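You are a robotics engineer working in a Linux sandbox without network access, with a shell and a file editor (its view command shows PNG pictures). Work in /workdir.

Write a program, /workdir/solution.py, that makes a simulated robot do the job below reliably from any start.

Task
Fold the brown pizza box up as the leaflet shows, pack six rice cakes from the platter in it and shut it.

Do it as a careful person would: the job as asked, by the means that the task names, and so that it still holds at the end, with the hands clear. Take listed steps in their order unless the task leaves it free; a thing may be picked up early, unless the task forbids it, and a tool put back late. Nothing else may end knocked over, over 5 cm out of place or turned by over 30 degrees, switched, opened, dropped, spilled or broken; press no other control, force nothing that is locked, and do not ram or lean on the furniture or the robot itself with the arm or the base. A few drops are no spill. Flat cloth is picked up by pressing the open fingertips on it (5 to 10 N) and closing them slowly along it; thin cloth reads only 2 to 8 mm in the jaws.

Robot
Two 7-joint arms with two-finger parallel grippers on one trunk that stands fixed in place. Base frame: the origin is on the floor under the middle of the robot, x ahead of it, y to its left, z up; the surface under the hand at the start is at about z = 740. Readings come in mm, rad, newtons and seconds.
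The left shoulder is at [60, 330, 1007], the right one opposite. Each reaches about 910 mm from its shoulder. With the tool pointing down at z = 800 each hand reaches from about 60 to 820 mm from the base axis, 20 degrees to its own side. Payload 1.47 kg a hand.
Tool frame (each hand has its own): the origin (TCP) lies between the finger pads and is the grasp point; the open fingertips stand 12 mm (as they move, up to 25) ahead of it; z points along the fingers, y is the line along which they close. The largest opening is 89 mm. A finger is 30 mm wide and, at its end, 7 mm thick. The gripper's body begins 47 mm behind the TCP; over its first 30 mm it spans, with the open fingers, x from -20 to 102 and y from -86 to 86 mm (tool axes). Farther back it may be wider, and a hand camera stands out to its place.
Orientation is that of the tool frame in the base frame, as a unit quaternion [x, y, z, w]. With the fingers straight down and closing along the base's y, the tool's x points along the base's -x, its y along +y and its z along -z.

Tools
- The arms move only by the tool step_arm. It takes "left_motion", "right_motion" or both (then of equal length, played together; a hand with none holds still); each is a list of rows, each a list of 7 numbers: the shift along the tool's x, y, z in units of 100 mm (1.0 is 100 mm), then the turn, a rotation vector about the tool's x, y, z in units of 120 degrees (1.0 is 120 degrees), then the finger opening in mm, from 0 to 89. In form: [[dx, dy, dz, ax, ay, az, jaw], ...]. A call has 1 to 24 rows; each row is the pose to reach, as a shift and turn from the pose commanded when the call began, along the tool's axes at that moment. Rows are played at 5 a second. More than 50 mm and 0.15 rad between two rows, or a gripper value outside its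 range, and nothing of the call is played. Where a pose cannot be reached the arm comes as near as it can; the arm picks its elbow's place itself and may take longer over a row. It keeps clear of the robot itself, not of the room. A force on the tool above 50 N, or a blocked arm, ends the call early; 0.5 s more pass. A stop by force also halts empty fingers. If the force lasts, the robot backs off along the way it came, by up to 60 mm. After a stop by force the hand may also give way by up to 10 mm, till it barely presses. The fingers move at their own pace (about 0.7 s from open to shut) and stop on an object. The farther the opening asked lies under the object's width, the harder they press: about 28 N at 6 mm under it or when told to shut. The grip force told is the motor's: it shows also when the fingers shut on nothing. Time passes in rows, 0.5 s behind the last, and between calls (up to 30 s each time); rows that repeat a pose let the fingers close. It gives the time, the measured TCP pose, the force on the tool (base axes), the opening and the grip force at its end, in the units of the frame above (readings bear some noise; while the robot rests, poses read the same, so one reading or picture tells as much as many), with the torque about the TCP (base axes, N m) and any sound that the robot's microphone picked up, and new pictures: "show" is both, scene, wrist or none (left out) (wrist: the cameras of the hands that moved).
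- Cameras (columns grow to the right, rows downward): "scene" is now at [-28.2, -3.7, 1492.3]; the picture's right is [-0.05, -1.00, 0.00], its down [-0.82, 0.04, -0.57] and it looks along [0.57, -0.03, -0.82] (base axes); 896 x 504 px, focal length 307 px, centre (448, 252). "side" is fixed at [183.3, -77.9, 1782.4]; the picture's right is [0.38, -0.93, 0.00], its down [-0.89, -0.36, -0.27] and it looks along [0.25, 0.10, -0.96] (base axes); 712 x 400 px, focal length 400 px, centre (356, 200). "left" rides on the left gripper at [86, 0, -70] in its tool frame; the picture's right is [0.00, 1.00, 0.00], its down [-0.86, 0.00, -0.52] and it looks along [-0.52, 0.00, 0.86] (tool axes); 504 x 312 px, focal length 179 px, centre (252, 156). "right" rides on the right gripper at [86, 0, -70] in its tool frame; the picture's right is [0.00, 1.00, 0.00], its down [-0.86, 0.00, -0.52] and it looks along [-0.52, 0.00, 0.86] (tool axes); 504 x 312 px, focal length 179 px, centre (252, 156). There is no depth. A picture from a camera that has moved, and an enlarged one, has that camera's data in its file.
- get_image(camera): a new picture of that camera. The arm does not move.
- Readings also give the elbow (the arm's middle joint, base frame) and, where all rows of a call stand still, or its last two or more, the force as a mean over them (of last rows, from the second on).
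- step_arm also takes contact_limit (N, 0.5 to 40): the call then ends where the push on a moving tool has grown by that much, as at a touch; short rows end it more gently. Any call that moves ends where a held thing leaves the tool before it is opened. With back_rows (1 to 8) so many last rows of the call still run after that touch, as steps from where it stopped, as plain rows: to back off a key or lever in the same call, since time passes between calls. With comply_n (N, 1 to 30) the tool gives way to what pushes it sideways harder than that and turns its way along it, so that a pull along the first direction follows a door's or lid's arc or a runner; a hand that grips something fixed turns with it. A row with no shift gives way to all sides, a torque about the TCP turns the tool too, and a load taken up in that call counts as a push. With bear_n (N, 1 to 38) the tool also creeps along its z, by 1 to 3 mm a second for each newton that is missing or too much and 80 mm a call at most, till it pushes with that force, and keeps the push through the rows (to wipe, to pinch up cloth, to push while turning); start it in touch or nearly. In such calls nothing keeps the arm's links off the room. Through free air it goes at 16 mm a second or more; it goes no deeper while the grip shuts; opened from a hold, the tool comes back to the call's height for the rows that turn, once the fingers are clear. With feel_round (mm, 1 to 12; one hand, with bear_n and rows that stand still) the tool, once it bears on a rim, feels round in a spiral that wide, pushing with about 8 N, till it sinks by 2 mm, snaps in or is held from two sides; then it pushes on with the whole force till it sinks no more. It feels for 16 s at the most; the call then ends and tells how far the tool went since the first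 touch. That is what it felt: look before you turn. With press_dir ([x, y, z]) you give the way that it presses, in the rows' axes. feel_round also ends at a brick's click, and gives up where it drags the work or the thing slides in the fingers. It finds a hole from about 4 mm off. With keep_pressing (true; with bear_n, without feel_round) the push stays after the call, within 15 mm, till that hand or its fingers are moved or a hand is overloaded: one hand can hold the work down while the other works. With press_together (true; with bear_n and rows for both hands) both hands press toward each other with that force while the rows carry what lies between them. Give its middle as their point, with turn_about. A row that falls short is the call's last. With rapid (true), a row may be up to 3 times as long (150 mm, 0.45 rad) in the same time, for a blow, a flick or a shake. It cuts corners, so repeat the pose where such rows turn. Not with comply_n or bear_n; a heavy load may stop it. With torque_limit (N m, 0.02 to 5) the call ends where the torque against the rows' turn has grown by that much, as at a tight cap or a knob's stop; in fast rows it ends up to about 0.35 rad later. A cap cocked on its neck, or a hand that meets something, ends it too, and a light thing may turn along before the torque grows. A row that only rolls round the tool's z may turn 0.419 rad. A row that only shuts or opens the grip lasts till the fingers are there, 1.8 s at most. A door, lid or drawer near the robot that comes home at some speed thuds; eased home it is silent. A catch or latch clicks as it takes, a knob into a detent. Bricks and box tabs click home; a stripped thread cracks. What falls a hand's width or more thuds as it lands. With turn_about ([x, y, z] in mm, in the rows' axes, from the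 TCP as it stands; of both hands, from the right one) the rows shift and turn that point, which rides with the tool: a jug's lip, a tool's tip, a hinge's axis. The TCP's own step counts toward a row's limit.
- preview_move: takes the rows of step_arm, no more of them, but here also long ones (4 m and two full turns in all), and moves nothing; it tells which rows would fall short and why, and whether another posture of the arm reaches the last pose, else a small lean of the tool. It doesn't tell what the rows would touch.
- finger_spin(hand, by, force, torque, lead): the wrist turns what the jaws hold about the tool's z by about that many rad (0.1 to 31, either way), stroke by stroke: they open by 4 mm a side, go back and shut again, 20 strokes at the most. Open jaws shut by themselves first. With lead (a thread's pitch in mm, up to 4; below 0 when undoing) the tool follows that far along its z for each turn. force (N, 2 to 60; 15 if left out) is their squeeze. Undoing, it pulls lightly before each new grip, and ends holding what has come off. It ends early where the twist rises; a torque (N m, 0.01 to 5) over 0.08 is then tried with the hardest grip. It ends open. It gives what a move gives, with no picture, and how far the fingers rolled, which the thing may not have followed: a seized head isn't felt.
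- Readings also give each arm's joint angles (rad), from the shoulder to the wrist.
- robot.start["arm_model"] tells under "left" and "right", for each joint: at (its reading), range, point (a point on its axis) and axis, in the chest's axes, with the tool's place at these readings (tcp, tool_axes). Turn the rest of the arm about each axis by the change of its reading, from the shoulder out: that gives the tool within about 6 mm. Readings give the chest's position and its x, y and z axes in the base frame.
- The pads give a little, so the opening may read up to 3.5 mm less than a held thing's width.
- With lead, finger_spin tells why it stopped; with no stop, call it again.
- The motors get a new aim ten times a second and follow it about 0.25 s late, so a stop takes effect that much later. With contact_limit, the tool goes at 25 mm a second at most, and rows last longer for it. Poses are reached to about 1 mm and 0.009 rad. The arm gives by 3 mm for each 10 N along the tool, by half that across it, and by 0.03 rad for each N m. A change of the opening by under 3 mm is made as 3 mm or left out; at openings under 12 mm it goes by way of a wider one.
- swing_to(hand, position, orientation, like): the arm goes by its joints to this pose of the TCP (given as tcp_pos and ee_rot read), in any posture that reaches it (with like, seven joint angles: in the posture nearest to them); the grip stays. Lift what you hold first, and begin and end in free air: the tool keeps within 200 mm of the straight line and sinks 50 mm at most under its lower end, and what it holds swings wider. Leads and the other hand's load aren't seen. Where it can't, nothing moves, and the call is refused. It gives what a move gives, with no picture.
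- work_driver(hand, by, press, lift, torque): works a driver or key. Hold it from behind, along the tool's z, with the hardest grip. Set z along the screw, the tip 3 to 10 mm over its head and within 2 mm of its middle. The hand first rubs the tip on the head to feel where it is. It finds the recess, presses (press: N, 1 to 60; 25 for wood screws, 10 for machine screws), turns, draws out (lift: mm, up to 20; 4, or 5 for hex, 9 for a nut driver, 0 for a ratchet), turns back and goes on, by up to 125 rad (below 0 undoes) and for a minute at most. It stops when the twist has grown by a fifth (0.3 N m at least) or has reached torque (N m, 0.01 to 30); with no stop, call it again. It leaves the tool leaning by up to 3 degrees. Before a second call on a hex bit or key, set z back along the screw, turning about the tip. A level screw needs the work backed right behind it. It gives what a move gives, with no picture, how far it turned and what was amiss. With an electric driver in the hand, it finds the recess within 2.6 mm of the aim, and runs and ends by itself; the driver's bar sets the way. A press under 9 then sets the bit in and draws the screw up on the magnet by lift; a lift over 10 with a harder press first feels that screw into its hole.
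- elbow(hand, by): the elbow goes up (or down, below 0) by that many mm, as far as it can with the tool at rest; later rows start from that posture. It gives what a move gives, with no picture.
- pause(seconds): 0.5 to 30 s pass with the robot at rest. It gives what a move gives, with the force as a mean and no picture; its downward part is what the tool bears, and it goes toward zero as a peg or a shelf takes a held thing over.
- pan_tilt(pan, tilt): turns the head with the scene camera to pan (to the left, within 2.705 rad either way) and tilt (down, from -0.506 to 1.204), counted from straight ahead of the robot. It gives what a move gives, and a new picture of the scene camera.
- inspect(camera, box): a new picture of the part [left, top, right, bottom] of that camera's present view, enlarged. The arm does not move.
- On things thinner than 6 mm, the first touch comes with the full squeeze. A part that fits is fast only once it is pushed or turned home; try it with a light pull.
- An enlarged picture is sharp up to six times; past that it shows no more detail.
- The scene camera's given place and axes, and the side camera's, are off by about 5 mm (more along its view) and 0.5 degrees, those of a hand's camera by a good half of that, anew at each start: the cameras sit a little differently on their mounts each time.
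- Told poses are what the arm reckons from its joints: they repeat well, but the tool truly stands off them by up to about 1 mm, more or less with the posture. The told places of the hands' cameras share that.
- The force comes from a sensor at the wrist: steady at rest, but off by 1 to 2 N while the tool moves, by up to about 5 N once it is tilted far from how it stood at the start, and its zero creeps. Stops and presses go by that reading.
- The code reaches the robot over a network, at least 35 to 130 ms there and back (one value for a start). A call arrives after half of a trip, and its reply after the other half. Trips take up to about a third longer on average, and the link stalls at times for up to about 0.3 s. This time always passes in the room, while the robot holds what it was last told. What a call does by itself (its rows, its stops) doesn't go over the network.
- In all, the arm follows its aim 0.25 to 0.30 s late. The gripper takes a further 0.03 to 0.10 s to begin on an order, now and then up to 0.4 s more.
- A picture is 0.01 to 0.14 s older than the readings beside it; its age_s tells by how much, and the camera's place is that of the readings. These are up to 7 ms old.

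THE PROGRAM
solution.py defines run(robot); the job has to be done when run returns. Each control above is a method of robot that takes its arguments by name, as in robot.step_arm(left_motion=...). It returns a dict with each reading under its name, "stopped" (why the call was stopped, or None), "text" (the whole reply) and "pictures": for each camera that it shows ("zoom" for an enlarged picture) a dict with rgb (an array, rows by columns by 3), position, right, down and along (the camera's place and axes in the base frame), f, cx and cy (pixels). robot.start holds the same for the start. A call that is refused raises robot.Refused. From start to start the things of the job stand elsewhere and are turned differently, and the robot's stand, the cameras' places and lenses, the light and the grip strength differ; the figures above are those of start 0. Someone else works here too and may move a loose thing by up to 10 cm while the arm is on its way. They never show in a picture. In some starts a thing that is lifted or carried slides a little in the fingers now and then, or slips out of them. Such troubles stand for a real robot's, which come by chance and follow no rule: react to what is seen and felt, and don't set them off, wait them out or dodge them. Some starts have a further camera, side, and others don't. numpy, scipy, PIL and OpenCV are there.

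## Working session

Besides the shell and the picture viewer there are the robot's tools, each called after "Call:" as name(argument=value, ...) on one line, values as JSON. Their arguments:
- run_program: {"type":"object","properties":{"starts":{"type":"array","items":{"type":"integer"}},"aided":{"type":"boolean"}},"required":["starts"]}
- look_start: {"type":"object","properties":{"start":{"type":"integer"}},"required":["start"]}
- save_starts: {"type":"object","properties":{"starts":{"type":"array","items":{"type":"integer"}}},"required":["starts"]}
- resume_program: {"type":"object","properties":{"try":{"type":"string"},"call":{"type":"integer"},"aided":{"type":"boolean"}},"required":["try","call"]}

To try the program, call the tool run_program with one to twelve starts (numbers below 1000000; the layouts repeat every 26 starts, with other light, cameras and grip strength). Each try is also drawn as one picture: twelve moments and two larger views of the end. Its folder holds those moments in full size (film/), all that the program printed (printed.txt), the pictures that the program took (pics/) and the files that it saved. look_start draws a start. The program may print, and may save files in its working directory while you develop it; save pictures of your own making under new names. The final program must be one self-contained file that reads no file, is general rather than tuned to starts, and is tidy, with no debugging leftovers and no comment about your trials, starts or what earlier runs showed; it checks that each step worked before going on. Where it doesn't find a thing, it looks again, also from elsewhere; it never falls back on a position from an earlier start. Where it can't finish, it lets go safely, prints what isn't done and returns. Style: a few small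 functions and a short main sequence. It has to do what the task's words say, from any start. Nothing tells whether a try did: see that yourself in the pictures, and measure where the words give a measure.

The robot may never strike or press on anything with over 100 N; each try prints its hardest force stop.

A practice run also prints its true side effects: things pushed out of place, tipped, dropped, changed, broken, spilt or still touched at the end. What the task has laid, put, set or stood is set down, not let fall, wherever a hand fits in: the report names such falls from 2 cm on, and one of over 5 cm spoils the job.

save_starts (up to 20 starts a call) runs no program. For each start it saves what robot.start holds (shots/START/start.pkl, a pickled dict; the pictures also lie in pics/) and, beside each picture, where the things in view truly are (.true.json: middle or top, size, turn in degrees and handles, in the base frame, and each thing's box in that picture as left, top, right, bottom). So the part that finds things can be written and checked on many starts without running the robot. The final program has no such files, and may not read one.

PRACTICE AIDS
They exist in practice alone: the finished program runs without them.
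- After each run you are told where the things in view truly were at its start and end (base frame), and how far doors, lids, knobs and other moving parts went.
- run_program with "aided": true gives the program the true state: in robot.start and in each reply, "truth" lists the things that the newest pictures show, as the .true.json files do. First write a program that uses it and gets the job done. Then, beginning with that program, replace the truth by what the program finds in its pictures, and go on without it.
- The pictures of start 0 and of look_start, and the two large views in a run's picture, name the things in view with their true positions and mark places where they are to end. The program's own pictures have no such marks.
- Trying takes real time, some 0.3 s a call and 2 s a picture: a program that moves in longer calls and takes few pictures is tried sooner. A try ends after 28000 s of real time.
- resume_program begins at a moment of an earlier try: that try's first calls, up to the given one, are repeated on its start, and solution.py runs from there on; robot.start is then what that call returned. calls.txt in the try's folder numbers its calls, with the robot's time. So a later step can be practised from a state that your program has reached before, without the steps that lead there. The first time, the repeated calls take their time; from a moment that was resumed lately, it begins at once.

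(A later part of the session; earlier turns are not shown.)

```bash
cd /workdir/dev; cat mk.sh; wc -l p1_model.py p2_see.py p3_rig.py p4_steps.py; cat p4_steps.py
```

```text
#!/bin/bash
cd /workdir/dev; cat p1_model.py <(echo) p2_see.py <(echo) p3_rig.py <(echo) p4_steps.py | cat -s > /dev/null; cat p1_model.py p2_see.py p3_rig.py p4_steps.py > final.py
if [ "$1" = dbg ]; then cat final.py dbg2.py > ../solution.py; elif [ "$1" = final ]; then cp final.py ../solution.py; fi; wc -l final.py
  132 p1_model.py
  235 p2_see.py
  260 p3_rig.py
  562 p4_steps.py
 1189 total
# ---------------------------------------------------------------- Finding and placing the box

def survey(rig, box):
    """Finds the blank, the table's edge and the cakes, and how the cameras sit and take the card's colour."""
    from_afar = rig.views(*CAMERAS)
    box.update(search(Box(x=550, y=50), from_afar, 280))
    for hand, side in HANDS.items():
        above = vec(min(box["x"], 600), box["y"] + 30 + 150 * side, TABLE + 190)
        rig.swing(hand, Pose(above, tool(0, 180 - 40 * side, 28), 89))
    close = rig.views(*CAMERAS)
    rig.tints = {view.camera: card_tint(box, view) for view in close}
    views = [view.tune(rig.tints[view.camera]) for view in close + from_afar]
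    found, shares = fit(box, views, rig.mounts)
    box.update(found)
    rig.edge, rig.platter = table_edge(box, views), find_cakes(views, box.at(0, -320))
    return min(shares[:2]) > 0.55 and len(rig.platter) >= 4


def pull_blank(rig, box, goal):
    """The open fingers, lightly on the table, draw the blank along by its far edge, which also squares it."""
    def spot(b, gap, height):
        return tip_at(b.at(135.3 + gap, 68, height - CARD / 2), b.tool(1, 180, 30), 89, -15)
    hover(rig, goal, "right")
    approach(rig, box, "left", spot(box, 15, 25))
    free = rig.force("left")
    for height in (-1.5, -2.5, -3.5, -4.5):
        rig.go("left", spot(box, 15, height), step=13)
        if (rig.force("left") - free)[2] > 3.5:
            break
    rig.go("left", spot(goal, 0, height), spot(goal, 8, 0), spot(goal, 8, 40), step=15)
    hover(rig, goal, "left")


def slide_tray(rig, box, goal):
    """Pinches the near wall, or the front wall once that is locked, and slides the tray by it."""
    hand, spot, camera = ("right", (0, -88), 0) if box.front_locked() else ("left", (-87, 20), 90)

    def grip(b, jaw, height=15):
        return tip_at(b.at(*spot, height), b.tool(camera), jaw)
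    release(rig, box)
    approach(rig, box, hand, grip(box, 36))
    rig.go(hand, opened(grip(box, 36), 0), grip(box, 0), grip(goal, 0), grip(goal, 0), step=16)
    rig.go(hand, opened(grip(goal, 0), 26), grip(goal, 26, 75))
    hover(rig, goal, hand)


def bring(rig, box, shove, **place):
    """Moves the box to a place unless it is there, and makes sure of it."""
    def within(mm, degrees):
        return all(abs(box[name] - value) < (degrees if name == "yaw" else mm) for name, value in place.items())
    if not within(7, 2.5):
        shove(rig, box, box.but(**place))
        box.update(place)
        look(rig, box)
    if not within(10, 4.5):
        raise Trouble("the box did not come along")


def bring_to_edge(rig, box):
    """Flat card can't be taken off the table, so the blank's near side has to jut over the edge."""
    bring(rig, box, pull_blank, x=min(box["x"], rig.edge + 48), yaw=0)


# ---------------------------------------------------------------- Walls and ears

def start_far_wall(rig, box):
    """Holds the far wall down and tilts the rest, which leaves a gap for a finger under that wall."""
    def lifted(angle):
        R = box.tool(0, 180, 35)
        edge = box.at(86.5, -20) + turn(box.way(0, 1), angle).apply(box.way(-223, 0, -CARD / 2))
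        return tip_at(edge + 15 * R.apply(Z), R, 0, 15)

    def holder(angle):
        return touch(box.at(116, 20, np.interp(angle, [0, 21, 33], [14.5, 2.5, -6.5])), box.tool(0, 90, 15))
    bring_to_edge(rig, box)
    press(rig, box, "left", box.at(116, 20, CARD / 2), box.tool(0, 90, 15), 20)
    hook(rig, "right", lifted(0), box.way(-5, 0))
    rig.go("right", *map(lifted, span(0, 44, 5)), step=25)
    back = span(44, 0, 5)
    rig.both(left=map(holder, back), right=[*map(lifted, back), shifted(lifted(0), box.way(-5, 0))], step=25)
    hover(rig, box, "left")
    rig.go("right", drawn_back(rig.aim["right"], 55))
    hover(rig, box, "right")


def fold_near_wall(rig, box):
    def pose(angle):
        R = box.tool(0, 180, ramp(angle, 55, 90, 35, 0))
        return behind(box.but(near_wall=angle), "near_wall", -136.5, -20, R, ramp(angle, 90, 130, 13, 10))
    if box["x"] > rig.edge + 85:
        bring_to_edge(rig, box)
    hold(rig, box, "left", 30, 24)
    hook(rig, "right", pose(0), box.way(-5, 0))
    overbend(rig, box, "right", pose, 0, 155, 7)


def fold_far_wall(rig, box):
    def pose(angle):
        R = box.tool(0, 0, ramp(angle, 78, 90, 12, 0))
        return off_table(behind(box.but(far_wall=angle), "far_wall", 136.5, 25, R, ramp(angle, 90, 130, 13, 10)))
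    hold(rig, box, "right", -35, 24)
    come_down(rig, "left", shifted(pose(17), box.way(15, 0, 60)), 105)
    rig.go("left", *(shifted(pose(17), box.way(15, 0, height)) for height in (14, 6, 2, 0)), step=25)
    overbend(rig, box, "left", pose, 17, 159, 7)


def fold_ear(rig, box, name):
    """Comes down outside an ear, however far it splays, sweeps it in and pinches it flat on its wall."""
    def spot(inward, beyond, jaw=0, height=7):
        return tip_at(box.at(side * (86.5 - inward), end * (88 + beyond), height), box.tool(90 * end), jaw)
    side, end = np.sign(PANELS[name].outline[0])
    hand, holder = ("left", "right") if end > 0 else ("right", "left")
    if box["x"] < 403:
        bring(rig, box, slide_tray, x=414, yaw=0)
    hold(rig, box, holder, -40 * end)
    outside = -26 - max(14, 90 - box[PANELS[name].parent] - box[name])
    come_down(rig, hand, spot(outside, 48, 0, 19))
    sweep = [spot(outside, 48), spot(-10, 53), spot(15, 44), spot(27, 28), opened(spot(27, 28), 24)]
    straddle = [spot(19, 23, 24), opened(spot(19, 23, 24), 50), spot(9, 17, 50), spot(10, 3, 50)]
    pinch = [spot(13, -2, 40), spot(13, -8, 33), spot(8, -18, 23), *[spot(3, -24, 10)] * 4]
    rig.go(hand, *sweep, *straddle, *pinch, step=26)
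    rig.go(hand, opened(pinch[-1], 43), spot(16, -16, 43), spot(16, -16, 43, 62), step=26)


def raise_front_wall(rig, box):
    def pose(angle):
        return behind(box.but(front_wall=angle), "inner_wall", -82, -178, box.tool(0, 180, 35), 17, box.way(0, 0.3))
    hover(rig, box, "right")
    bring(rig, box, slide_tray, x=rig.edge + 45, yaw=0)
    hold(rig, box, "left", 45)
    hook(rig, "right", pose(0), box.way(-6, 0, -3))
    rig.go("right", *map(pose, span(0, 92)), step=25)
    rig.go("right", *map(pose, span(92, 36, 14)), shifted(pose(36), box.way(-15, -15)))
    hover(rig, box, "right")


def crease_wall_top(rig, box):
    """Takes the inner wall between the fingers, as in a fork, and turns it about the front wall's upper crease."""
    def fork(angle, jaw=7):
        bent = box.but(front_wall=box["front_wall"] - angle / 9, wall_top=angle)
        R = Rotation.from_matrix(bent.frame("wall_top")[0]) * turn(X, -90)
        return Pose(bent.at(0, -165.7 - min(1.5, angle / 20 - 3), on="wall_top"), R, jaw)
    if box["x"] < 435:
        bring(rig, box, slide_tray, x=475, yaw=0)
    hold(rig, box, "left", 45)
    first = box["wall_top"]
    come_down(rig, "right", drawn_back(fork(first, 30), 70), 135)
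    rig.go("right", fork(first, 30), step=25)
    rig.go("right", fork(first), *map(fork, span(first, 100)), *[fork(100)] * 3)
    rig.go("right", *map(fork, span(100, 50)), fork(50, 24), drawn_back(fork(50, 24), 70))


def on_inner_wall(box, R, u, reach, *angles):
    """The fingertips on the inner wall, `reach` from its crease, at these angles of the front's three creases."""
    bent = box.but(**dict(zip(("front_wall", "wall_top", "inner_wall"), (*angles, 0))))
    return touch(bent.at(u, -148.5 - reach, -CARD / 2, "inner_wall"), R, bent.way(0, 0, 1, "inner_wall"))


def backing(box, gap, height=30):
    """The fingertips at the outer face of the upright front wall."""
    return touch(box.at(-12, -93 - gap, height), box.tool(0, -90, 40), box.way(0, 1))


def lay_inner_wall_over(rig, box):
    """The right hand pushes the front wall upright, and the inner wall on over the tray."""
    walls = span(min(24, box["front_wall"] - 10), 80)
    stages = [(wall, ramp(wall, 30, 70, min(45, box["wall_top"]), 45)) for wall in walls]
    stages += [(86, 55), (90, 65), (90, 78), (90, 90), (90, 104)]
    way = [on_inner_wall(box, box.tool(0, -90, 40), 24, 12, *stage) for stage in stages]
    come_down(rig, "right", drawn_back(way[0], 50), 115)
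    rig.go("right", *way, step=14)


def tuck_inner_wall(rig, box):
    """The left hand takes the inner wall over and turns it down, while the right one backs the front wall."""
    R, start = box.tool(0, 90, 40), rig.aim["left"]
    way = [on_inner_wall(box, R, -12, ramp(angle, 20, 60, 25, 37), 90, 92, angle) for angle in span(20, 72)]
    rig.go("left", shifted(start, 15 * Z), shifted(start, 80 * Z), shifted(way[0], 40 * Z), step=25)
    rig.go("left", way[0], step=10)
    rig.go("right", shifted(rig.aim["right"], 20 * Z), backing(box, 25, 70), backing(box, 25), backing(box, 0), step=20)
    rig.both(left=way, right=[backing(box, -2)], step=8)


def push_tabs_home(rig, box):
    """Squeezes the inner wall against the front wall, lifting a little, then draws it down till the tabs drop in."""
    def squeeze(pushes, rises):
        rig.both(left=[shifted(start, box.way(0, -push, rise)) for push, rise in zip(pushes, rises)],
                 right=[backing(box, -2 - push / 2, 30 - 0.4 * rise) for push, rise in zip(pushes, rises)])
    start, depth = rig.aim["left"], 0
    for deeper in (22, 27, 31):
        if norm(rig.force("left")) < 27:
            pushes, depth = span(depth, deeper, 1.9)[1:], deeper
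            squeeze(pushes, np.interp(pushes, [0, 12, 31], [0, 8, 15]))
    squeeze(depth - span(1, 6, 1), span(9, -6, 3))


def roll_inner_wall(rig, box):
    hold(rig, box, "left", 45)
    lay_inner_wall_over(rig, box)
    tuck_inner_wall(rig, box)
    push_tabs_home(rig, box)
    eased = touch(box.at(-12, -68, 22), box.tool(0, 90, 40), box.way(0, -1))
    rig.both(left=[eased], right=[backing(box, 15)], step=5)
    rig.both(left=[shifted(rig.aim["left"], box.way(0, 50, 80))], right=[backing(box, 20, 90)])
    for hand in HANDS:
        hover(rig, box, hand)


def seat_tabs(rig, box):
    """Presses on the wall's top unless both tabs have been heard to click, and sees whether the wall stays up."""
    if rig.clicks < 2:
        press(rig, box, "right", box.at(0, -87, 51.5), box.tool(0), 24)
        release(rig, box)
        look(rig, box, front_wall=90)
    return box.front_locked()


# ---------------------------------------------------------------- The lid

def flap_corner(rig, box):
    """A place on the flap's edge that is clear of the table."""
    return min(-58, rig.edge - box.at(0, 350)[0] - 21)


def raise_lid(rig, box):
    def pose(angle):
        bent, u = box.but(back_wall=angle, lid=min(angle, 9)), ramp(angle, 20, 60, flap_corner(rig, box), -20)
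        return behind(bent, "flap", u, 354, box.tool(0, 90, 35), 17, inward=(0, -1))
    bring(rig, box, slide_tray, x=rig.edge + 42, y=max(-30, *(cake[1] + 162 for cake in rig.platter)), yaw=2)
    hold(rig, box, "right", 20)
    hook(rig, "left", pose(0), box.way(0, 9, -3))
    rig.go("left", *map(pose, span(0, 88, 7)), step=30)
    rig.go("left", *map(pose, span(88, 22, 11)), shifted(pose(22), box.way(0, 40, -10)))
    hover(rig, box, "left")


def start_far_wing(rig, box):
    """While the lid stands off the table, the fingers fork its far wing and bend it up."""
    def fork(angle, jaw=7):
        bent = box.but(far_wing=angle)
        R = Rotation.from_matrix(bent.frame("far_wing")[0]) * turn(X, 90)
        return tip_at(bent.at(105, 274, on="far_wing"), R, jaw)
    hold(rig, box, "right", 20)
    first = box["far_wing"]
    rig.go("left", drawn_back(shifted(fork(first, 34), 30 * Z), 100), drawn_back(fork(first, 34), 50))
    rig.go("left", fork(first, 34), step=25)
    rig.go("left", opened(fork(first, 34), 7), *map(fork, span(first, 88)))
    rig.go("left", fork(44), opened(fork(44), 26), drawn_back(opened(fork(44), 26), 60))
    hover(rig, box, "left")


def on_lid(box, angle, v=228):
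    return touch(box.but(back_wall=angle, lid=0).at(0, v, CARD / 2, "lid"), box.tool(0, -90, 33))


def hold_lid(rig, box):
    """Sees to it that the right hand presses the lid flat on the table, which tilts the tray up."""
    if not box["floor"]:
        rest = box["back_wall"]
        rig.go("right", raised_to(rig.aim["right"], 125), shifted(on_lid(box, rest), box.way(0, -25, 30)))
        box.update(back_wall=0, floor=23)
        rig.go("right", *(on_lid(box, angle) for angle in span(rest + 5, 3, 6)), step=20)
        bear(rig, "right", box.at(0, 228, CARD / 2), box.tool(0, -90, 33), 24)
        look(rig, box)


def let_lid_up(rig, box):
    if box["floor"]:
        box.update(back_wall=23, floor=0)
        rig.go("right", *(on_lid(box, angle, 240) for angle in span(0, 48)), step=25)
        hover(rig, box, "right")
        look(rig, box)


def wing_pose(box, name, angle):
    side = -PANELS[name].axis[1]
    facing = box.way(-0.3 * side * (angle < 90), 0)
    return behind(box.but(**{name: angle}), name, 116 * side, 292, box.tool(0, 90, 40), 16, facing, (-0.5 * side, -0.8))


def fold_far_wing(rig, box):
    def pose(angle):
        return off_table(wing_pose(box, "far_wing", angle))
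    hold_lid(rig, box)
    rig.go("left", *(shifted(pose(35), box.way(22, 5, height)) for height in (70, 14, 6, 0)), step=30)
    overbend(rig, box, "left", pose, 35, 175, 1)


def fold_near_wing(rig, box):
    def pose(angle):
        return wing_pose(box, "near_wing", angle)
    hold_lid(rig, box)
    hook(rig, "left", pose(0), box.way(0, 9, -3))
    overbend(rig, box, "left", pose, 0, 175, 1)


def fold_flap(rig, box):
    def pose(angle):
        u, depth = ramp(angle, 45, 85, flap_corner(rig, box), 0), ramp(angle, 20, 120, 17, 12)
        return behind(box.but(flap=angle), "flap", u, 354, box.tool(0, 90, 35), depth, inward=(0, -1))
    hold_lid(rig, box)
    hook(rig, "left", pose(0), box.way(0, 9, -3))
    overbend(rig, box, "left", pose, 0, 112, 0.5)


# ---------------------------------------------------------------- Packing

def look_for_cakes(rig, box):
    """All the cakes in sight from above the platter. If none is outside the box, it looks from elsewhere too."""
    platter = vec(*np.mean(rig.platter, 0)[:2], TABLE + 170)
    for shift in (-25 * X, -70 * X - 60 * Y):
        rig.go("right", Pose(platter + shift, tool(0), 0))
        moved(rig, box, 6)
        cakes = find_cakes(rig.views("right", "scene"), (platter + box.at(0, 0)) / 2)
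        if not all(map(box.holds, cakes)):
            break
    return sorted(cakes, key=lambda cake: (not box.holds(cake), cake[0] - 0.3 * cake[1]))


def finger_room(box, cake, yaw, cakes):
    """Whether fingers that close across `yaw` get down beside a cake, clear of the other cakes and of the walls."""
    def clear(things, *room):
        return all((np.abs((thing - cake)[:2] @ matrix(Z, yaw)[:2, :2]) > room).any() for thing in things)
    walls = [box.at(*spot) for k in span(-88, 88) for spot in ((k, -88), (k, 88), (-88, k), (88, k))]
    return clear([other for other in cakes if other is not cake], 38, 61) and clear(walls, 20, 41)


def not_packed(rig, box, cakes):
    return [cake for cake in cakes if all(apart(cake, box.at(*place)) > 22 for place in rig.packed)]


def next_move(rig, box, cakes, misses):
    """A cake that is not yet in its place, the hand's turn for it and a free place; other ones after a miss."""
    loose = not_packed(rig, box, cakes)
    ways = [(cake, turned) for turned in (0, 90) for cake in loose if finger_room(box, cake, cake[2] + turned, cakes)]
    ways = ways or [(cake, turned) for cake in loose if not box.holds(cake) for turned in (0, 90)]
    places = [place for place in CAKE_PLACES if place not in rig.packed]
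    if not ways or not places:
        return None
    cake, turned = ways[misses % len(ways)]
    others = [other for other in loose if other is not cake]
    places = [place for place in places if all(apart(box.at(*place), other) > 40 for other in others)] or places
    return cake, turned, places[misses % len(places)]


def reach_cake(rig, box, cake, turned):
    """Goes over a cake, following it if it has been moved, and sinks the open fingers round it."""
    for _ in range(5):
        rig.go("right", tip_at(vec(*cake[:2], TABLE + 66), tool(cake[2] + turned), 58))
        loose = not_packed(rig, box, find_cakes(rig.views("right"), cake))
        seen = min(loose, key=lambda other: apart(other, cake), default=None)
        if seen is None or apart(seen, cake) > 110:
            return False
        cake, moved = seen, apart(seen, cake)
        if moved < 5:
            around = opened(tip_at(vec(*cake[:2], TABLE + 13.5), tool(cake[2] + turned), 41), 58)
            return rig.go("right", shifted(around, 45 * Z), around, step=12, contact_limit=4)
    return False


def grip_gently(rig):
    """Closes a little farther each time, until the fingers bear on the cake with a few newtons."""
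    for jaw in (41, 39.5, 38, 36.5):
        rig.go("right", opened(rig.aim["right"], 48), *[opened(rig.aim["right"], jaw)] * 2)
        if rig.grip("right") > 2:
            return True
    return False


def set_down(rig, pose):
    """Lowers the cake to a pose and lets go. False tells that it slipped out or that something is in the way."""
    rig.go("right", shifted(pose, 64 * Z), shifted(pose, 36 * Z), step=35)
    if rig.grip("right") > 1:
        rig.go("right", pose, step=12, contact_limit=4)
    down = rig.pose("right").p[2] < pose.p[2] + 14
    if down:
        rig.go("right", opened(rig.aim["right"], pose.jaw + 11))
    rig.go("right", opened(shifted(pose, 64 * Z), rig.aim["right"].jaw))
    return down


def pack_cake(rig, box, cake, turned, place):
    """Takes a cake to its place, which is looked up anew above the box, or else back to where it lay."""
    def target():
        return tip_at(box.at(*place, 11.5), box.tool(0), source.jaw)
    if not (reach_cake(rig, box, cake, turned) and grip_gently(rig)):
        rig.go("right", opened(rig.aim["right"], 58), opened(raised_to(rig.aim["right"], 105), 58))
        return False
    source = rig.aim["right"]
    rig.go("right", shifted(source, 64 * Z), shifted(target(), 64 * Z), step=35)
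    moved(rig, box, 6)
    if rig.grip("right") > 1 and set_down(rig, target()):
        return True
    if rig.grip("right") > 1:
        set_down(rig, source)
    return False


def pack(rig, box):
    """Done when two of three signs agree: six were set down, six are seen in the box, none is seen outside it."""
    let_lid_up(rig, box)
    bring(rig, box, slide_tray, x=rig.edge + 100, yaw=0)
    misses = 0
    while True:
        cakes = look_for_cakes(rig, box)
        move = next_move(rig, box, cakes, misses)
        if not move or misses > 3:
            break
        if pack_cake(rig, box, *move):
            rig.packed.append(move[2])
            misses = 0
        else:
            misses += 1
    hover(rig, box, "right")
    look(rig, box)
    inside = list(filter(box.holds, find_cakes(rig.views("right", "scene"), box.at(0, 0))))
    signs = len(rig.packed) == 6, len(inside) >= 6, all(map(box.holds, cakes))
    rig.packed = [place for place in rig.packed if any(apart(box.at(*place), cake) < 22 for cake in inside)]
    return sum(signs) >= 2


# ---------------------------------------------------------------- Shutting

def at_front(box, v, height=59, lean=12, jaw=0):
    """The fingers' narrow side facing the box, with the bulk of the hand behind them."""
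    return tip_at(box.at(0, v, height), box.tool(-90, -90, lean), jaw, -15)


def over_lid(box, lid, v=216.5, back_wall=90):
    """The fingertips on the lid's outer face."""
    bent = box.but(back_wall=back_wall, lid=lid)
    R = box.tool(0, 90, ramp(back_wall, 55, 90, 50, 32))
    return touch(bent.at(0, v, -CARD / 2, "lid"), R, bent.way(0, 0, 1, "lid"))


def swing_lid_over(rig, box):
    """Lifts the lid by its end and pushes it over."""
    def pose(angle):
        lid = max(box["lid"] + 6, angle - 90)
        R, depth = box.tool(0, 90, ramp(angle, 90, 180, 35, 25)), ramp(angle, 16, 66, 17, 24)
        return behind(box.but(back_wall=angle - lid, lid=lid), "lid", 0, 314, R, depth, inward=(0, -1))
    first = max(16, box["back_wall"] + box["lid"] - 2)
    hook(rig, "left", pose(first), box.way(0, 9, -3))
    rig.go("left", *map(pose, span(first, 156, 6)), step=22)
    rig.go("left", over_lid(box, 66, 290), over_lid(box, 66), step=12)


def push_lid_over(rig, box):
    """A lid that has sprung back is pushed near its crease, so that the back wall comes upright first."""
    lid, walls = box["lid"], span(box["back_wall"], 90, 6)
    way = [over_lid(box, ramp(wall, 50, 90, lid, lid + 8), 158, wall) for wall in walls]
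    hook(rig, "left", way[0], box.way(0, 12))
    rig.go("left", *way, over_lid(box, 63, 180), over_lid(box, 66), step=10)


def tuck_flap(rig, box):
    """After a fresh look, the left hand lowers the lid while the right steers the flap in behind the front wall."""
    rig.go("right", at_front(box, -135, 45), at_front(box, -135, 86))
    rig.holding.add("left")
    seen = box.but(back_wall=90, lid=66)
    look(rig, seen)
    box.update(x=seen["x"], y=seen["y"], yaw=seen["yaw"])
    inward = [at_front(box, *spot) for spot in ((-108, 88), (-97.5, 78), (-91, 70), (-83, 63.5), (-75, 59))]
    rig.go("left", over_lid(box, 66), step=12)
    rig.go("right", *inward, step=7)
    angles = span(67, 87, 2)
    guiding = [at_front(box, v) for v in np.interp(angles, [76, 79, 87], [-75, -78, -94])]
    if not rig.both(left=[over_lid(box, angle) for angle in angles], right=guiding, contact_limit=20):
        rig.both(left=[over_lid(box, 66)], right=[at_front(box, -170, 80)], step=8)
        raise Trouble("the flap did not go in")
    rig.go("right", at_front(box, -100, 85), step=15)


def shut(rig, box):
    """The right hand's open fingers stand at the front wall while the lid comes over, so that the tray can't slide."""
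    if box["lid"] < 78:
        approach(rig, box, "right", at_front(box, -110, 37, 20, 70), 100)
        rig.go("right", at_front(box, -96, 37, 20, 70), step=8)
        (push_lid_over if box["lid"] > 30 else swing_lid_over)(rig, box)
        tuck_flap(rig, box)
    flat = tip_at(box.at(0, -79, 51.5), box.tool(-90))
    rig.go("right", shifted(flat, 32 * Z), step=25)
    rig.both(right=[flat, shifted(flat, -6 * Z)], left=[shifted(rig.aim["left"], box.way(0, 15, 30))], step=6)
    rig.wait(2)
    rig.go("right", shifted(flat, 30 * Z), step=10)
    for hand in HANDS:
        hover(rig, box, hand)
    rig.wait(3)


# ---------------------------------------------------------------- The job

def let_go(rig, box):
    """Sets down a cake that is held and takes both hands clear, the one that holds the box last."""
    for hand in sorted(HANDS, key=lambda hand: hand in rig.holding):
        with suppress(Trouble, rig.robot.Refused):
            if 33 < rig.pose(hand).jaw < 47 and rig.grip(hand) > 1:
                rig.go(hand, shifted(rig.aim[hand], Z * (TABLE + 36 - rig.aim[hand].p[2])), step=12, contact_limit=4)
            if hand == "right" and box["floor"]:
                let_lid_up(rig, box)
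            empty = not rig.aim[hand].jaw and rig.pose(hand).jaw <= 1.5
            loose = opened(rig.aim[hand], 0 if empty else min(89, rig.pose(hand).jaw + 12))
            rig.go(hand, loose, drawn_back(loose, 50), step=25)
            hover(rig, box, hand)


def fold(action, *arguments, least, **angles):
    """A step that folds, and then sees whether the first panel named has come to `least` degrees."""
    def step(rig, box):
        try:
            action(rig, box, *arguments)
            look(rig, box, **angles)
        except Trouble:
            let_go(rig, box)
            look(rig, box, **angles)
        return box[next(iter(angles))] >= least
    return step


STEPS = {
    "find the box and the cakes": survey,
    "start the far side wall": fold(start_far_wall, least=7, far_wall=13),
    "fold the near side wall": fold(fold_near_wall, least=76, near_wall=86, near_front_ear=-13, near_back_ear=-13),
    "fold the far side wall": fold(fold_far_wall, least=76, far_wall=86, far_front_ear=-13, far_back_ear=-13),
    "fold the far back ear": fold(fold_ear, "far_back_ear", least=80, far_back_ear=91),
    "fold the near back ear": fold(fold_ear, "near_back_ear", least=80, near_back_ear=92),
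    "fold the far front ear": fold(fold_ear, "far_front_ear", least=80, far_front_ear=91),
    "fold the near front ear": fold(fold_ear, "near_front_ear", least=80, near_front_ear=92),
    "raise the front wall": fold(raise_front_wall, least=35, front_wall=44),
    "crease the front wall's top": fold(crease_wall_top, least=33, wall_top=47, front_wall=36),
    "roll the inner wall in": fold(roll_inner_wall, least=82, front_wall=90, wall_top=82, inner_wall=97),
    "seat its tabs": seat_tabs,
    "raise the back wall and the lid": fold(raise_lid, least=20, back_wall=28),
    "start the far wing": fold(start_far_wing, least=28, far_wing=43),
    "fold the far wing": fold(fold_far_wing, least=80, far_wing=94),
    "fold the near wing": fold(fold_near_wing, least=80, near_wing=94),
    "fold the flap": fold(fold_flap, least=35, flap=54),
    "pack six rice cakes": pack,
    "shut the lid": fold(shut, least=87, lid=92, back_wall=88),
}


def attempt(rig, box, step):
    for _ in range(3):
        try:
            if step(rig, box):
                return True
        except (Trouble, rig.robot.Refused):
            let_go(rig, box)
            with suppress(Trouble):
                look(rig, box)
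    return False


def run(robot):
    rig, box = Rig(robot), Box()
    todo = list(STEPS)
    while todo and attempt(rig, box, STEPS[todo[0]]):
        todo.pop(0)
    if todo:
        let_go(rig, box)
        print("Not done:", "; ".join(todo))
```

```bash
cd /workdir/dev; ./mk.sh final; python lint.py; cmp final.py ../solution.py && echo same; cp final.py final_040.py; cat p3_rig.py
```

```text
1189 final.py
unused run
long fit 23
long pack 21
unused arg __missing__ name
lines 1190 max 120 >120: 0 >130 0
same
# ---------------------------------------------------------------- Moving the hands

Pose = namedtuple("Pose", "p R jaw")


def tool(camera, towards=0, lean=0):
    """Fingers down, the camera on the side `camera`, the hand leaning `towards` by `lean`."""
    return turn(matrix(Z, towards) @ Y, lean) * turn(Z, camera - 180) * turn(Y, 180)


def tip_at(point, R, jaw=0, x=0, y=0):
    """The pose that brings the spot (x, y) in the plane of the fingertips to a point."""
    length = np.interp(jaw, [0, 15, 30, 45, 60, 75, 89], [24.2, 24.9, 24.8, 23.4, 20.7, 17, 12.1])
    return Pose(point - R.apply([x, y, length]), R, jaw)


def touch(point, R, direction=-Z):
    """The pose in which the closed fingertips, coming along `direction`, just touch a point."""
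    x, y, _ = np.tanh(8 * R.inv().apply(direction))
    return tip_at(point, R, 0, 15 * x, 7 * y)


def shifted(pose, by):
    return pose._replace(p=pose.p + by)


def opened(pose, jaw):
    return pose._replace(jaw=jaw)


def drawn_back(pose, by):
    return shifted(pose, -by * pose.R.apply(Z))


def raised_to(pose, height):
    return shifted(pose, Z * max(0, TABLE + height - pose.p[2]))


def off_table(pose):
    lowest = min(pose.R.apply([x, y, 24.2])[2] for x in (-15, 15) for y in (-7, 7))
    return raised_to(pose, 1.2 - lowest)


def from_shoulder(hand, point):
    return point - vec(60, 330 * HANDS[hand], 1007)


def within_reach(hand, pose):
    """Leans the hand about its fingertips, as far as its wrist is too near to the shoulder."""
    along = pose.R.apply(Z)
    arm = from_shoulder(hand, pose.p - 247 * along)
    lean = turn(unit(np.cross(Z, arm)), np.degrees(max(0, 245 - norm(arm)) / 260))
    return Pose(pose.p + 24 * (along - lean.apply(along)), lean * pose.R, pose.jaw)


def filled_in(way, step):
    """A pose for each row along a way."""
    path = []
    for a, b in zip(way, way[1:]):
        spin = (a.R.inv() * b.R).as_rotvec()
        shares = np.linspace(0, 1, 2 + int(max(norm(b.p - a.p) / step, norm(spin) / 0.145) - 1e-6))[1:]
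        path += [Pose(a.p + (b.p - a.p) * share, a.R * Rotation.from_rotvec(spin * share), b.jaw) for share in shares]
    return path


def row(start, pose):
    back = start.R.inv()
    return [*back.apply(pose.p - start.p) / 100, *(back * pose.R).as_rotvec() / np.radians(120), float(pose.jaw)]


class Rig:
    """The robot, the poses last asked of its hands, and what it has found out about its cameras and the table."""

    def __init__(self, robot):
        self.robot, self.last = robot, robot.start
        self.aim = {hand: self.pose(hand) for hand in HANDS}
        self.holding, self.clicks = set(), 0
        self.tints, self.mounts = dict.fromkeys(CAMERAS, 0.5), dict.fromkeys(CAMERAS, np.zeros(6))
        self.edge, self.platter, self.packed = None, [], []

    def pose(self, hand):
        jaw = np.clip(self.last[hand + "_gripper_width"], 0, 89)
        return Pose(vec(*self.last[hand + "_tcp_pos"]), Rotation.from_quat(self.last[hand + "_ee_rot"]), jaw)

    def force(self, hand):
        return vec(*self.last[hand + "_wrist_force"])

    def grip(self, hand):
        return self.last[hand + "_grip_force"]

    def views(self, *cameras):
        pictures = {name: self.robot.get_image(camera=name)["pictures"][name] for name in cameras}
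        return [View(name, pictures[name]).mount(self.mounts[name]).tune(self.tints[name]) for name in cameras]

    def wait(self, seconds):
        self.last = self.robot.pause(seconds=seconds)

    def go(self, hand, *way, step=45, **limit):
        """Leads a hand through poses, by `step` mm a row at most. False tells that a contact_limit stopped it."""
        self.holding.discard(hand)
        return self.follow({hand: [within_reach(hand, pose) for pose in way]}, step, limit)

    def both(self, left, right, step=45, **limit):
        self.holding.clear()
        ways = {hand: [within_reach(hand, pose) for pose in way] for hand, way in zip(HANDS, (left, right))}
        return self.follow(ways, step, limit)

    def play(self, paths, limit):
        """Makes one call of equally long paths. A hand that was stopped or fell short goes on from where it is."""
        rows = {hand + "_motion": [row(self.aim[hand], pose) for pose in path] for hand, path in paths.items()}
        self.last = self.robot.step_arm(**rows, **limit)
        self.clicks += self.last["text"].count("click")
        for hand in HANDS:
            wanted = paths[hand][-1] if hand in paths else self.aim[hand]
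            short = hand in paths and norm(self.pose(hand).p - wanted.p) > 4 + 0.8 * norm(self.force(hand))
            self.aim[hand] = opened(self.pose(hand), wanted.jaw) if short or self.last["stopped"] else wanted
        return self.last["stopped"]

    def follow(self, ways, step, limit):
        """Plays ways in as many calls as they take. They go on if something slides out of the fingers."""
        for _ in range(12):
            paths = {hand: filled_in([self.aim[hand], *way], step) for hand, way in ways.items()}
            played = min(24, max(map(len, paths.values())))
            wanted = self.aim | {hand: path[-1] for hand, path in paths.items()}
            stopped = self.play({hand: (path + path[-1:] * played)[:played] for hand, path in paths.items()}, limit)
            if not stopped:
                ways = {hand: path[played:] for hand, path in paths.items() if path[played:]}
            elif "left the tool" in stopped:
                played = int(re.search(r"row (\d+)", stopped)[1])
                ways = {hand: paths.get(hand, [])[played:] or [wanted[hand]] for hand in HANDS}
            elif limit:
                return False
            else:
                raise Trouble(stopped)
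            if not ways:
                return True
        raise Trouble("a hand does not get to its place")

    def swing(self, hand, pose):
        """Goes to a pose in the posture with the elbow up."""
        x, y, _ = from_shoulder(hand, pose.p)
        bearing = np.arctan2(y, x)
        camera = turn(Z, -np.degrees(bearing)).apply(pose.R.apply(X))
        like = vec(-HANDS[hand] * bearing, 0, 0, 1.7, 0, 1.4, np.arctan2(camera[1], camera[0]))
        self.last = self.robot.swing_to(hand=hand, position=pose.p.tolist(), orientation=pose.R.as_quat().tolist(),
                                        like=like.tolist())
        self.aim[hand] = opened(pose, self.aim[hand].jaw)


def look(rig, box, **angles):
    """Updates the box from new pictures. The angles named are those just aimed at; they are measured.

    The box is also searched for round about if it fits badly, or if it has been left alone.
    """
    def measure(guess):
        found, shares = fit(guess, views)
        return fit(fold_reached(found, views, box, angles), views) if angles else (found, shares)
    views = rig.views(*(camera for camera in CAMERAS if camera not in rig.holding))
    fits = [measure(box.but(**angles))]
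    for guess in [box.but(**angles), box][:1 + bool(angles)]:
        if all(max(shares) < 0.55 for _, shares in fits) or not (angles or rig.holding):
            fits.append(measure(search(guess, views, 110)))
    found, shares = max(fits, key=lambda result: sum(result[1]))
    if max(shares) < 0.4:
        raise Trouble("the box is not to be seen")
    box.update({name: found[name] for name in ("x", "y", "yaw", *angles)})


def moved(rig, box, mm):
    """Whether the box is now seen more than so far from where it was. If so, its place is updated."""
    seen = box.but()
    look(rig, seen)
    elsewhere = max(apart(seen.at(0, v), box.at(0, v)) for v in (-100, 100)) > mm
    if elsewhere:
        box.update(seen)
    return elsewhere


def hover(rig, box, hand):
    """Takes a hand up to where its camera overlooks the box, and unwinds the arm if need be."""
    side = HANDS[hand]
    v, lean = (340, 22) if hand == "left" and box.front_locked() else (130 * side, 8)
    above = Pose(box.at(15, v, 220), box.tool(0, 90 * side, lean), 0)
    rig.go(hand, raised_to(rig.aim[hand], 110), above)
    shoulder = np.abs(rig.last[hand + "_joint angles"][:2])
    if shoulder[0] > (2.5 if hand == "left" else 1.6) or shoulder[1] > 1.15:
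        rig.go(hand, shifted(above, 60 * Z))
        with suppress(rig.robot.Refused):
            rig.swing(hand, rig.aim[hand])
        rig.go(hand, above)


def come_down(rig, hand, pose, height=85):
    """Goes across at a clear height and then down to a pose."""
    rig.go(hand, raised_to(rig.aim[hand], height), raised_to(pose, height), pose)


def approach(rig, box, hand, pose, height=85):
    """Comes down at a box that no hand holds, unless a last look shows that it has been moved meanwhile."""
    rig.go(hand, raised_to(rig.aim[hand], height), raised_to(pose, height))
    if moved(rig, box, 14):
        raise Trouble("the box has been moved")
    rig.go(hand, pose)


def bear(rig, hand, point, R, newtons):
    """Presses on a point from just above it, by degrees until the force is there, and stays so."""
    free = rig.force(hand)
    give = 0.45 * Z + 0.13 * unit(from_shoulder(hand, point) * [1, 1, 0])
    rig.go(hand, touch(point, R), touch(point - 0.6 * newtons * give, R), step=7)
    for _ in range(3):
        missing = newtons - (rig.force(hand) - free)[2]
        if missing > 2.5:
            rig.go(hand, shifted(rig.aim[hand], -min(16, missing) * give), step=6)
    rig.holding.add(hand)


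def press(rig, box, hand, point, R, newtons):
    approach(rig, box, hand, touch(point + 8 * Z, R), 90)
    bear(rig, hand, point, R, newtons)


def release(rig, box):
    for hand in list(rig.holding):
        hover(rig, box, hand)


def hold(rig, box, hand, v, newtons=22):
    """Sees to it that this hand, leaning out of the other's way, presses the floor of the box down."""
    if hand not in rig.holding:
        release(rig, box)
        press(rig, box, hand, box.at(0, v, CARD / 2), box.tool(0, 90 * HANDS[hand], 37), newtons)
        look(rig, box)


def behind(box, name, u, v, R, depth, facing=0, inward=None):
    """The closed fingers at a panel's outer face, reaching `depth` past the spot (u, v) of its edge."""
    normal, along = box.way(0, 0, 1, name), R.apply(Z)
    if inward is not None and along @ normal >= 0:
        along = box.way(*inward, on=name)
    else:
        along = unit(along - max(0, along @ normal) * normal)
    return touch(box.at(u, v, -CARD / 2, name) + depth * along, R, unit(normal + facing))


def hook(rig, hand, pose, gap):
    """Slips the fingers under an edge that juts out, a small gap away from the pose in which they touch it."""
    come_down(rig, hand, drawn_back(shifted(pose, gap), 55), 95)
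    rig.go(hand, shifted(pose, gap), step=25)


def overbend(rig, box, hand, pose, first, top, seconds):
    """Pushes a panel from one angle to another, dwells there and lets it spring back gently."""
    rig.go(hand, *map(pose, span(first, top, 10)), step=20)
    rig.wait(seconds)
    back = [pose(angle) for angle in span(top, top / 2 - 15, 18)]
    rig.go(hand, *back, drawn_back(back[-1], 50))
    hover(rig, box, hand)
```

```bash
cd /workdir/dev; cat p1_model.py p2_see.py
```

```text
"""Folds the pizza box, packs six rice cakes in it and shuts it.

The box is modelled as a tree of hinged panels and fitted to its outline in the pictures. Its
own axes are u (away from the robot), v (towards the lid) and w (up), in mm; angles are in
degrees. One hand holds the card down while the other bends a panel past its angle, so that it
springs back to where it belongs. Every step is checked in new pictures and repeated if need be.
"""
import re
from collections import namedtuple
from contextlib import suppress

import cv2
import numpy as np
from numpy.linalg import norm
from scipy.ndimage import gaussian_filter1d, map_coordinates
from scipy.optimize import least_squares
from scipy.spatial.distance import cdist
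from scipy.spatial.transform import Rotation

X, Y, Z = np.eye(3)
HANDS = {"left": 1, "right": -1}
CAMERAS = (*HANDS, "scene")
TABLE = 740.0
CARD = 3.0
CAKE_TOP = TABLE + 31.5
CAKE_PLACES = [(u, v) for u in (-49, 0, 49) for v in (38, -32)]


class Trouble(Exception):
    """Something went otherwise than planned."""


def vec(*values):
    return np.array(values, float)


def unit(v):
    return v / norm(v, axis=-1, keepdims=True)


def turn(axis, degrees):
    return Rotation.from_rotvec(axis * np.radians(degrees))


def matrix(axis, degrees=1):
    return cv2.Rodrigues(axis * np.radians(degrees))[0]


def span(a, b, step=8):
    return np.linspace(a, b, int(np.ceil(abs(b - a) / step)) + 1)


def ramp(x, low, high, at_low, at_high):
    return np.interp(x, [low, high], [at_low, at_high])


def grid(xs, ys, z):
    return np.stack(np.meshgrid(xs, ys, z, indexing="ij"), -1)[:, :, 0]


# ---------------------------------------------------------------- The box

def mirrored(outline):
    return [(-u, v) for u, v in outline[::-1]]


def symmetric(*half):
    return [*half, *mirrored(half)]


SIDE = [(86.5, -88), (136.5, -88), (136.5, 88), (86.5, 88)]
FRONT_EAR = [(89.5, -147), (124, -147), (134, -127), (134, -88), (89.5, -88)]
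BACK_EAR = [(89.5, 88), (134, 88), (134, 124), (124, 144), (89.5, 144)]
WING = [(82, 147.5), (90.5, 149.7), (98.5, 155.5), (107.5, 165.7), (116, 179), (124, 192), (124, 289), (82, 305)]
Panel = namedtuple("Panel", "parent pivot axis outline")
PANELS = {
    "floor": Panel(None, 91.5 * Y, -X, symmetric((86.5, -91.5), (86.5, 91.5))),
    "near_wall": Panel("floor", -86.5 * X, Y, mirrored(SIDE)),
    "far_wall": Panel("floor", 86.5 * X, -Y, SIDE),
    "near_front_ear": Panel("near_wall", -88 * Y, -X, mirrored(FRONT_EAR)),
    "far_front_ear": Panel("far_wall", -88 * Y, -X, FRONT_EAR),
    "near_back_ear": Panel("near_wall", 88 * Y, X, mirrored(BACK_EAR)),
    "far_back_ear": Panel("far_wall", 88 * Y, X, BACK_EAR),
    "front_wall": Panel("floor", -91.5 * Y, -X, symmetric((87, -141.5), (87, -91.5))),
    "wall_top": Panel("front_wall", -141.5 * Y, -X, symmetric((83, -148.5), (83, -141.5))),
    "inner_wall": Panel("wall_top", -148.5 * Y, -X, symmetric((81, -195.5), (83, -148.5))),
    "back_wall": Panel(None, 91.5 * Y, X, symmetric((86.5, 91.5), (86.5, 141.5))),
    "lid": Panel("back_wall", 141.5 * Y, X, symmetric((82, 141.5), (82, 314))),
    "near_wing": Panel("lid", -82 * X, Y, mirrored(WING)),
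    "far_wing": Panel("lid", 82 * X, -Y, WING),
    "flap": Panel("lid", 314 * Y, X, symmetric((77, 314), (65.5, 354))),
}


class Box(dict):
    """x, y and yaw of the floor's middle, and the angle of each panel at its crease."""

    def __missing__(self, name):
        return 0.0

    def but(self, **changes):
        return Box(self, **changes)

    def frame(self, name=None):
        if name is None:
            return matrix(Z, self["yaw"]), vec(self["x"], self["y"], TABLE + CARD / 2)
        panel = PANELS[name]
        R, t = self.frame(panel.parent)
        bend = matrix(panel.axis, self[name])
        return R @ bend, t + R @ (panel.pivot - bend @ panel.pivot)

    def frames(self):
        return tuple(map(np.array, zip(*map(self.frame, PANELS))))

    def at(self, u, v, w=0, on=None):
        """Where a point of the flat blank is now, if it is carried by the panel `on`."""
        R, t = self.frame(on)
        return R @ vec(u, v, w) + t

    def way(self, u, v, w=0, on=None):
        return self.frame(on)[0] @ vec(u, v, w)

    def tool(self, camera, towards=0, lean=0):
        return tool(camera + self["yaw"], towards + self["yaw"], lean)

    def holds(self, cake):
        return np.abs((cake[:2] - self.at(0, 0)[:2]) @ self.frame()[0][:2, :2]).max() < 80

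    def front_locked(self):
        return self["front_wall"] > 80


# ---------------------------------------------------------------- Seeing

class View:
    """A picture with its camera."""

    def __init__(self, camera, picture):
        self.camera, self.f, self.centre = camera, picture["f"], vec(picture["cx"], picture["cy"]) - 0.5
        self.told = vec(*picture["position"]), vec(picture["right"], picture["down"], picture["along"])
        self.rgb = np.moveaxis(cv2.GaussianBlur(picture["rgb"].astype(np.float32), (0, 0), 0.6) + 8, 2, 0)
        red, green, blue = self.rgb
        self.tint, self.light = np.log(red / blue), np.log(red + green + blue + 20)
        self.red = np.clip(np.log(red / green), 0, 0.6)

    def mount(self, error):
        """Corrects the camera's told place by a shift and a turn in its own axes."""
        self.eye = self.told[0] + error[:3] @ self.told[1]
        self.axes = matrix(error[3:]) @ self.told[1]
        return self

    def tune(self, card):
        """Works out how brown each pixel is, from the tint that this camera gives to the card."""
        self.warmth = self.rgb[0] - self.rgb[2] * np.exp(card - 0.34)
        self.brown = np.clip((self.tint - card + 0.25) / 0.16, 0, 1) * np.clip(self.warmth / 8 - 0.5, 0, 1)
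        return self

    def depth(self, points):
        return np.maximum((points - self.eye) @ self.axes[2], 1)

    def pixel(self, points):
        return self.centre + self.f * ((points - self.eye) @ self.axes[:2].T) / self.depth(points)[..., None]

    def contains(self, pixels):
        return (np.abs(pixels - self.centre) < self.centre - 4).all(-1)

    def shows(self, points):
        """Whether points are in the picture and not behind the camera's own hand."""
        pixels = self.pixel(points)
        right, down = np.moveaxis(pixels - self.centre, -1, 0) / self.f
        hand = down > np.interp(np.abs(right), [0.08, 0.13, 0.4, 0.8], [0.07, 0.27, 0.55, 0.65])
        return (self.depth(points) > 40) & self.contains(pixels) & ~(hand & (self.camera in HANDS))

    def read(self, layer, pixels):
        return map_coordinates(layer, np.moveaxis(pixels[..., ::-1], -1, 0), order=1, mode="nearest")

    def contrast(self, layer, inside, outside):
        """By how much a layer is higher at the first points than at the second, up to a limit."""
        rise = self.read(layer, self.pixel(inside)) - self.read(layer, self.pixel(outside))
        return np.clip(rise, -0.25, 0.25) * self.shows(outside)

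    def across(self, points, along):
        """The direction across lines in the picture, and the step in space for one pixel that way."""
        side = unit(np.cross(points - self.eye, along))
        way = unit(side @ self.axes[:2].T)
        return way, side / (way * (self.pixel(points + side) - self.pixel(points))).sum(-1, keepdims=True)


class Marks(namedtuple("Marks", "panel place along")):
    """Places on the rims of panels, with the rim's direction there."""

    def only(self, chosen):
        return Marks(*(column[chosen] for column in self))

    def placed(self, frames):
        R, t = frames[0][self.panel], frames[1][self.panel]
        return np.einsum("nij,nj->ni", R, self.place) + t, np.einsum("nij,nj->ni", R, self.along)

    def shown(self, frames, view):
        return self.only(view.shows(self.placed(frames)[0]))


def rim_marks():
    rows = []
    for index, panel in enumerate(PANELS.values()):
        corners = np.array(panel.outline)
        for a, b in zip(corners, np.roll(corners, -1, 0)):
            count = round(norm(b - a) / 6)
            places = [a + (b - a) * (k + 0.5) / count for k in range(count)]
            rows += [(index, (*place, w), (*unit(b - a), 0)) for place in places for w in (-CARD / 2, CARD / 2)]
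    return Marks(*map(np.array, zip(*rows)))


RIM = rim_marks()
MOUNT_SLACK = np.outer([1, 1, 2], [2, 2, 3, 0.3, 0.3, 0.3])
Match = namedtuple("Match", "marks way target noise tried")


def first_hit(frames, eye, points):
    """How far along the rays from the eye (0) through the points (1) they meet card."""
    nearest = np.full(len(points), np.inf)
    for panel, R, t in zip(PANELS.values(), *frames):
        corners = np.array(panel.outline)
        outward = unit(np.roll(corners, -1, 0) - corners) @ [[0, -1, 0], [1, 0, 0]]
        normals = np.vstack([outward, Z, -Z]) @ R.T
        room = np.r_[(outward[:, :2] * corners).sum(1), CARD / 2, CARD / 2] + normals @ (t - eye)
        rate = (points - eye) @ normals.T + 1e-9
        enter = np.where(rate < 0, room / rate, 0).max(1)
        leave = np.where(rate > 0, room / rate, np.inf).min(1)
        nearest = np.where(enter < leave, np.minimum(nearest, enter), nearest)
    return nearest


def on_outline(frames, view, marks):
    """The marks that lie on the box's outline in a view, all running the same way round it."""
    points, along = marks.placed(frames)
    step = view.across(points, along)[1]
    card = np.isfinite([first_hit(frames, view.eye, points + k * step) for k in (-5, -2, -0.1, 0.1, 2, 5)])
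    forward, backward = card[:3].all(0) & ~card[3:].any(0), card[3:].all(0) & ~card[:3].any(0)
    return Marks(marks.panel, marks.place, marks.along * np.where(backward, -1, 1)[:, None]).only(forward | backward)


def match_outline(frames, view, reach):
    """For each mark on the outline, the place across it, within `reach` mm, where brown ends in the picture."""
    marks = on_outline(frames, view, RIM.shown(frames, view))
    points, along = marks.placed(frames)
    way, step = view.across(points, along)
    size, offsets = norm(step, axis=1), span(-24, 24, 0.5)
    line = view.pixel(points)[:, None] + way[:, None] * offsets[:, None]
    brown = gaussian_filter1d(view.read(view.brown, line), 1.5)
    fall = -gaussian_filter1d(view.read(view.warmth, line), 1.5, order=1)
    ends = (np.roll(brown, 6, 1) > 0.6) & (np.roll(brown, -6, 1) < 0.4)
    score = np.where(ends & (np.abs(offsets) < np.minimum(20, 1.5 + reach / size)[:, None]), fall, 0)
    rows, best = np.arange(len(score)), score.argmax(1)
    before, peak, after = (fall[rows, best + k] for k in (-1, 0, 1))
    found = (score[rows, best] > 0.3) & (peak > before) & (peak > after)
    target = (line[rows, best] * way).sum(1) + (after - before) / (4 * (2 * peak - before - after) + 1e-9)
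    return Match(marks.only(found), way[found], target[found], (0.5 + 0.6 / size)[found], len(found))


def fit(guess, views, mounts=None):
    """The box, and the cameras' mounts if given, fitted to its outline; also the share of that found in each view."""
    slack = dict(x=8, y=8, yaw=3, **{name: 4 for name in PANELS if abs(guess[name]) > 3})

    def unpack(values):
        if mounts:
            mounts.update(zip(CAMERAS, values[len(slack):].reshape(MOUNT_SLACK.shape) * MOUNT_SLACK))
            for view in views:
                view.mount(mounts[view.camera])
        return guess.but(**{name: guess[name] + value * slack[name] for name, value in zip(slack, values)})

    def misses(values):
        frames = unpack(values).frames()
        return [((view.pixel(match.marks.placed(frames)[0]) * match.way).sum(1) - match.target) / match.noise
                for view, match in zip(views, matches)]

    values = np.zeros(len(slack) + MOUNT_SLACK.size * bool(mounts))
    for reach in (14, 7, 3, 2):
        matches = [match_outline(unpack(values).frames(), view, reach) for view in views]
        values = least_squares(lambda v: np.concatenate([*misses(v), 3 * v]), values,
                               loss="cauchy", f_scale=reach / 3, max_nfev=8).x
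    shares = [(np.abs(miss) < 1.5).sum() / max(60, match.tried) for miss, match in zip(misses(values), matches)]
    return unpack(values), shares


def search(guess, views, reach):
    """The place within `reach` mm of a guess at which the box's outline best parts brown from other colours."""
    shifts = grid(span(-reach, reach, 12), span(-reach, reach, 12), 0).reshape(-1, 1, 3)

    def best_shift(box):
        frames, score = box.frames(), 0
        for view in views:
            points, along = on_outline(frames, view, RIM).only(np.s_[::4]).placed(frames)
            step = 10 * unit(view.across(points, along)[1])
            score += view.contrast(view.tint, points - step + shifts, points + step + shifts).sum(1)
        x, y, _ = shifts[score.argmax(), 0]
        return score.max(), box.but(x=box["x"] + x, y=box["y"] + y)
    found = [best_shift(guess.but(yaw=guess["yaw"] + by)) for by in span(-30, 30, 5)]
    return max(found, key=lambda pair: pair[0])[1]


def edge_support(box, view):
    """How much of the rim in sight lies on edges in the picture, less a share of the rest. No edge counts twice."""
    frames = box.frames()
    points, along = RIM.shown(frames, view).placed(frames)
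    sight = first_hit(frames, view.eye, points) > 0.995
    pixels, way = view.pixel(points[sight]), view.across(points[sight], along[sight])[0]
    line = pixels[:, None] + way[:, None] * span(-2.5, 2.5, 1)[:, None]
    profiles = view.read(view.light, line), view.read(view.tint, line)
    rises = [np.abs(profile[:, 2:] - profile[:, :-2]).max(1) for profile in profiles]
    on_edge = np.minimum(np.hypot(*rises) / 0.15, 1) * view.read(view.brown, line).max(1)
    return ((on_edge - 0.4) / np.exp(-cdist(pixels, pixels, "sqeuclidean") / 18).sum(1)).sum()


def fold_reached(box, views, before, after):
    """The box at that stage of a fold, between two sets of angles, which the edges in the pictures support best."""
    first = next(iter(after))
    rates = {name: (after[name] - before[name]) / max(10, after[first] - before[first]) for name in after} | {first: 1}
    stages = [box.but(**{name: after[name] + rates[name] * by for name in after})
              for by in np.arange(6, min(0, before[first]) - after[first] - 4, -3)]
    return max(stages, key=lambda stage: sum(edge_support(stage, view) for view in views))


def card_tint(box, view):
    points = box.at(0, 0) + grid(span(-75, 75, 15), span(-180, 300, 15), 0) @ box.frame()[0].T
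    return np.percentile(view.read(view.tint, view.pixel(points)) * view.shows(points), 75)


def table_edge(box, views):
    """The x of the table's near edge, where its pale top ends."""
    points = grid(span(160, box["x"] - 60, 1), box["y"] + span(-350, 450, 10), TABLE)
    score = sum(view.contrast(view.light, points + k * X, points - k * X).sum(1) for view in views for k in (1.5, 3, 6))
    return points[score.argmax(), 0, 0]


def cakes_in(view, middle):
    """x, y and yaw of the cakes around a place, the clearest first: each has a red sticker with white all round it."""
    points = grid(middle[0] + span(-270, 270, 1), middle[1] + span(-310, 310, 1), CAKE_TOP)
    pixels, radius = view.pixel(points), np.hypot(*np.mgrid[-27:28, -27:28])
    red, brown, light = (view.read(layer, pixels) for layer in (view.red, view.brown, view.light))
    light = cv2.GaussianBlur(light, (0, 0), 1.5)

    def ring(inner, outer):
        band = (radius >= inner) & (radius < outer)
        return band / band.sum()
    sticker = cv2.filter2D(red, -1, ring(0, 11) - ring(12, 17))
    darkest = cv2.erode(light * view.contains(pixels), np.uint8(ring(14, 15) > 0))
    white = (cv2.filter2D(brown, -1, ring(14, 18)) < 0.2) & (darkest > np.percentile(view.light, 90) - 0.75)
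    peaks = (sticker > 0.075) & (sticker == cv2.dilate(sticker, np.ones((31, 31)))) & white
    by_x, by_y = np.gradient(light)
    sides = np.minimum(np.hypot(by_x, by_y), 0.03) * np.exp(4j * np.arctan2(by_y, by_x))
    return [vec(*points[i, j, :2], np.angle(sides[i - 27:i + 28, j - 27:j + 28][radius > 16].sum(), deg=True) / 4)
            for i, j in sorted(np.argwhere(peaks[27:-27, 27:-27]) + 27, key=lambda peak: -sticker[tuple(peak)])]


def apart(a, b):
    return norm(a[:2] - b[:2])


def find_cakes(views, middle):
    cakes = []
    for cake in (cake for view in views for cake in cakes_in(view, middle)):
        if all(apart(cake, other) > 36 for other in cakes):
            cakes.append(cake)
    return cakes
```

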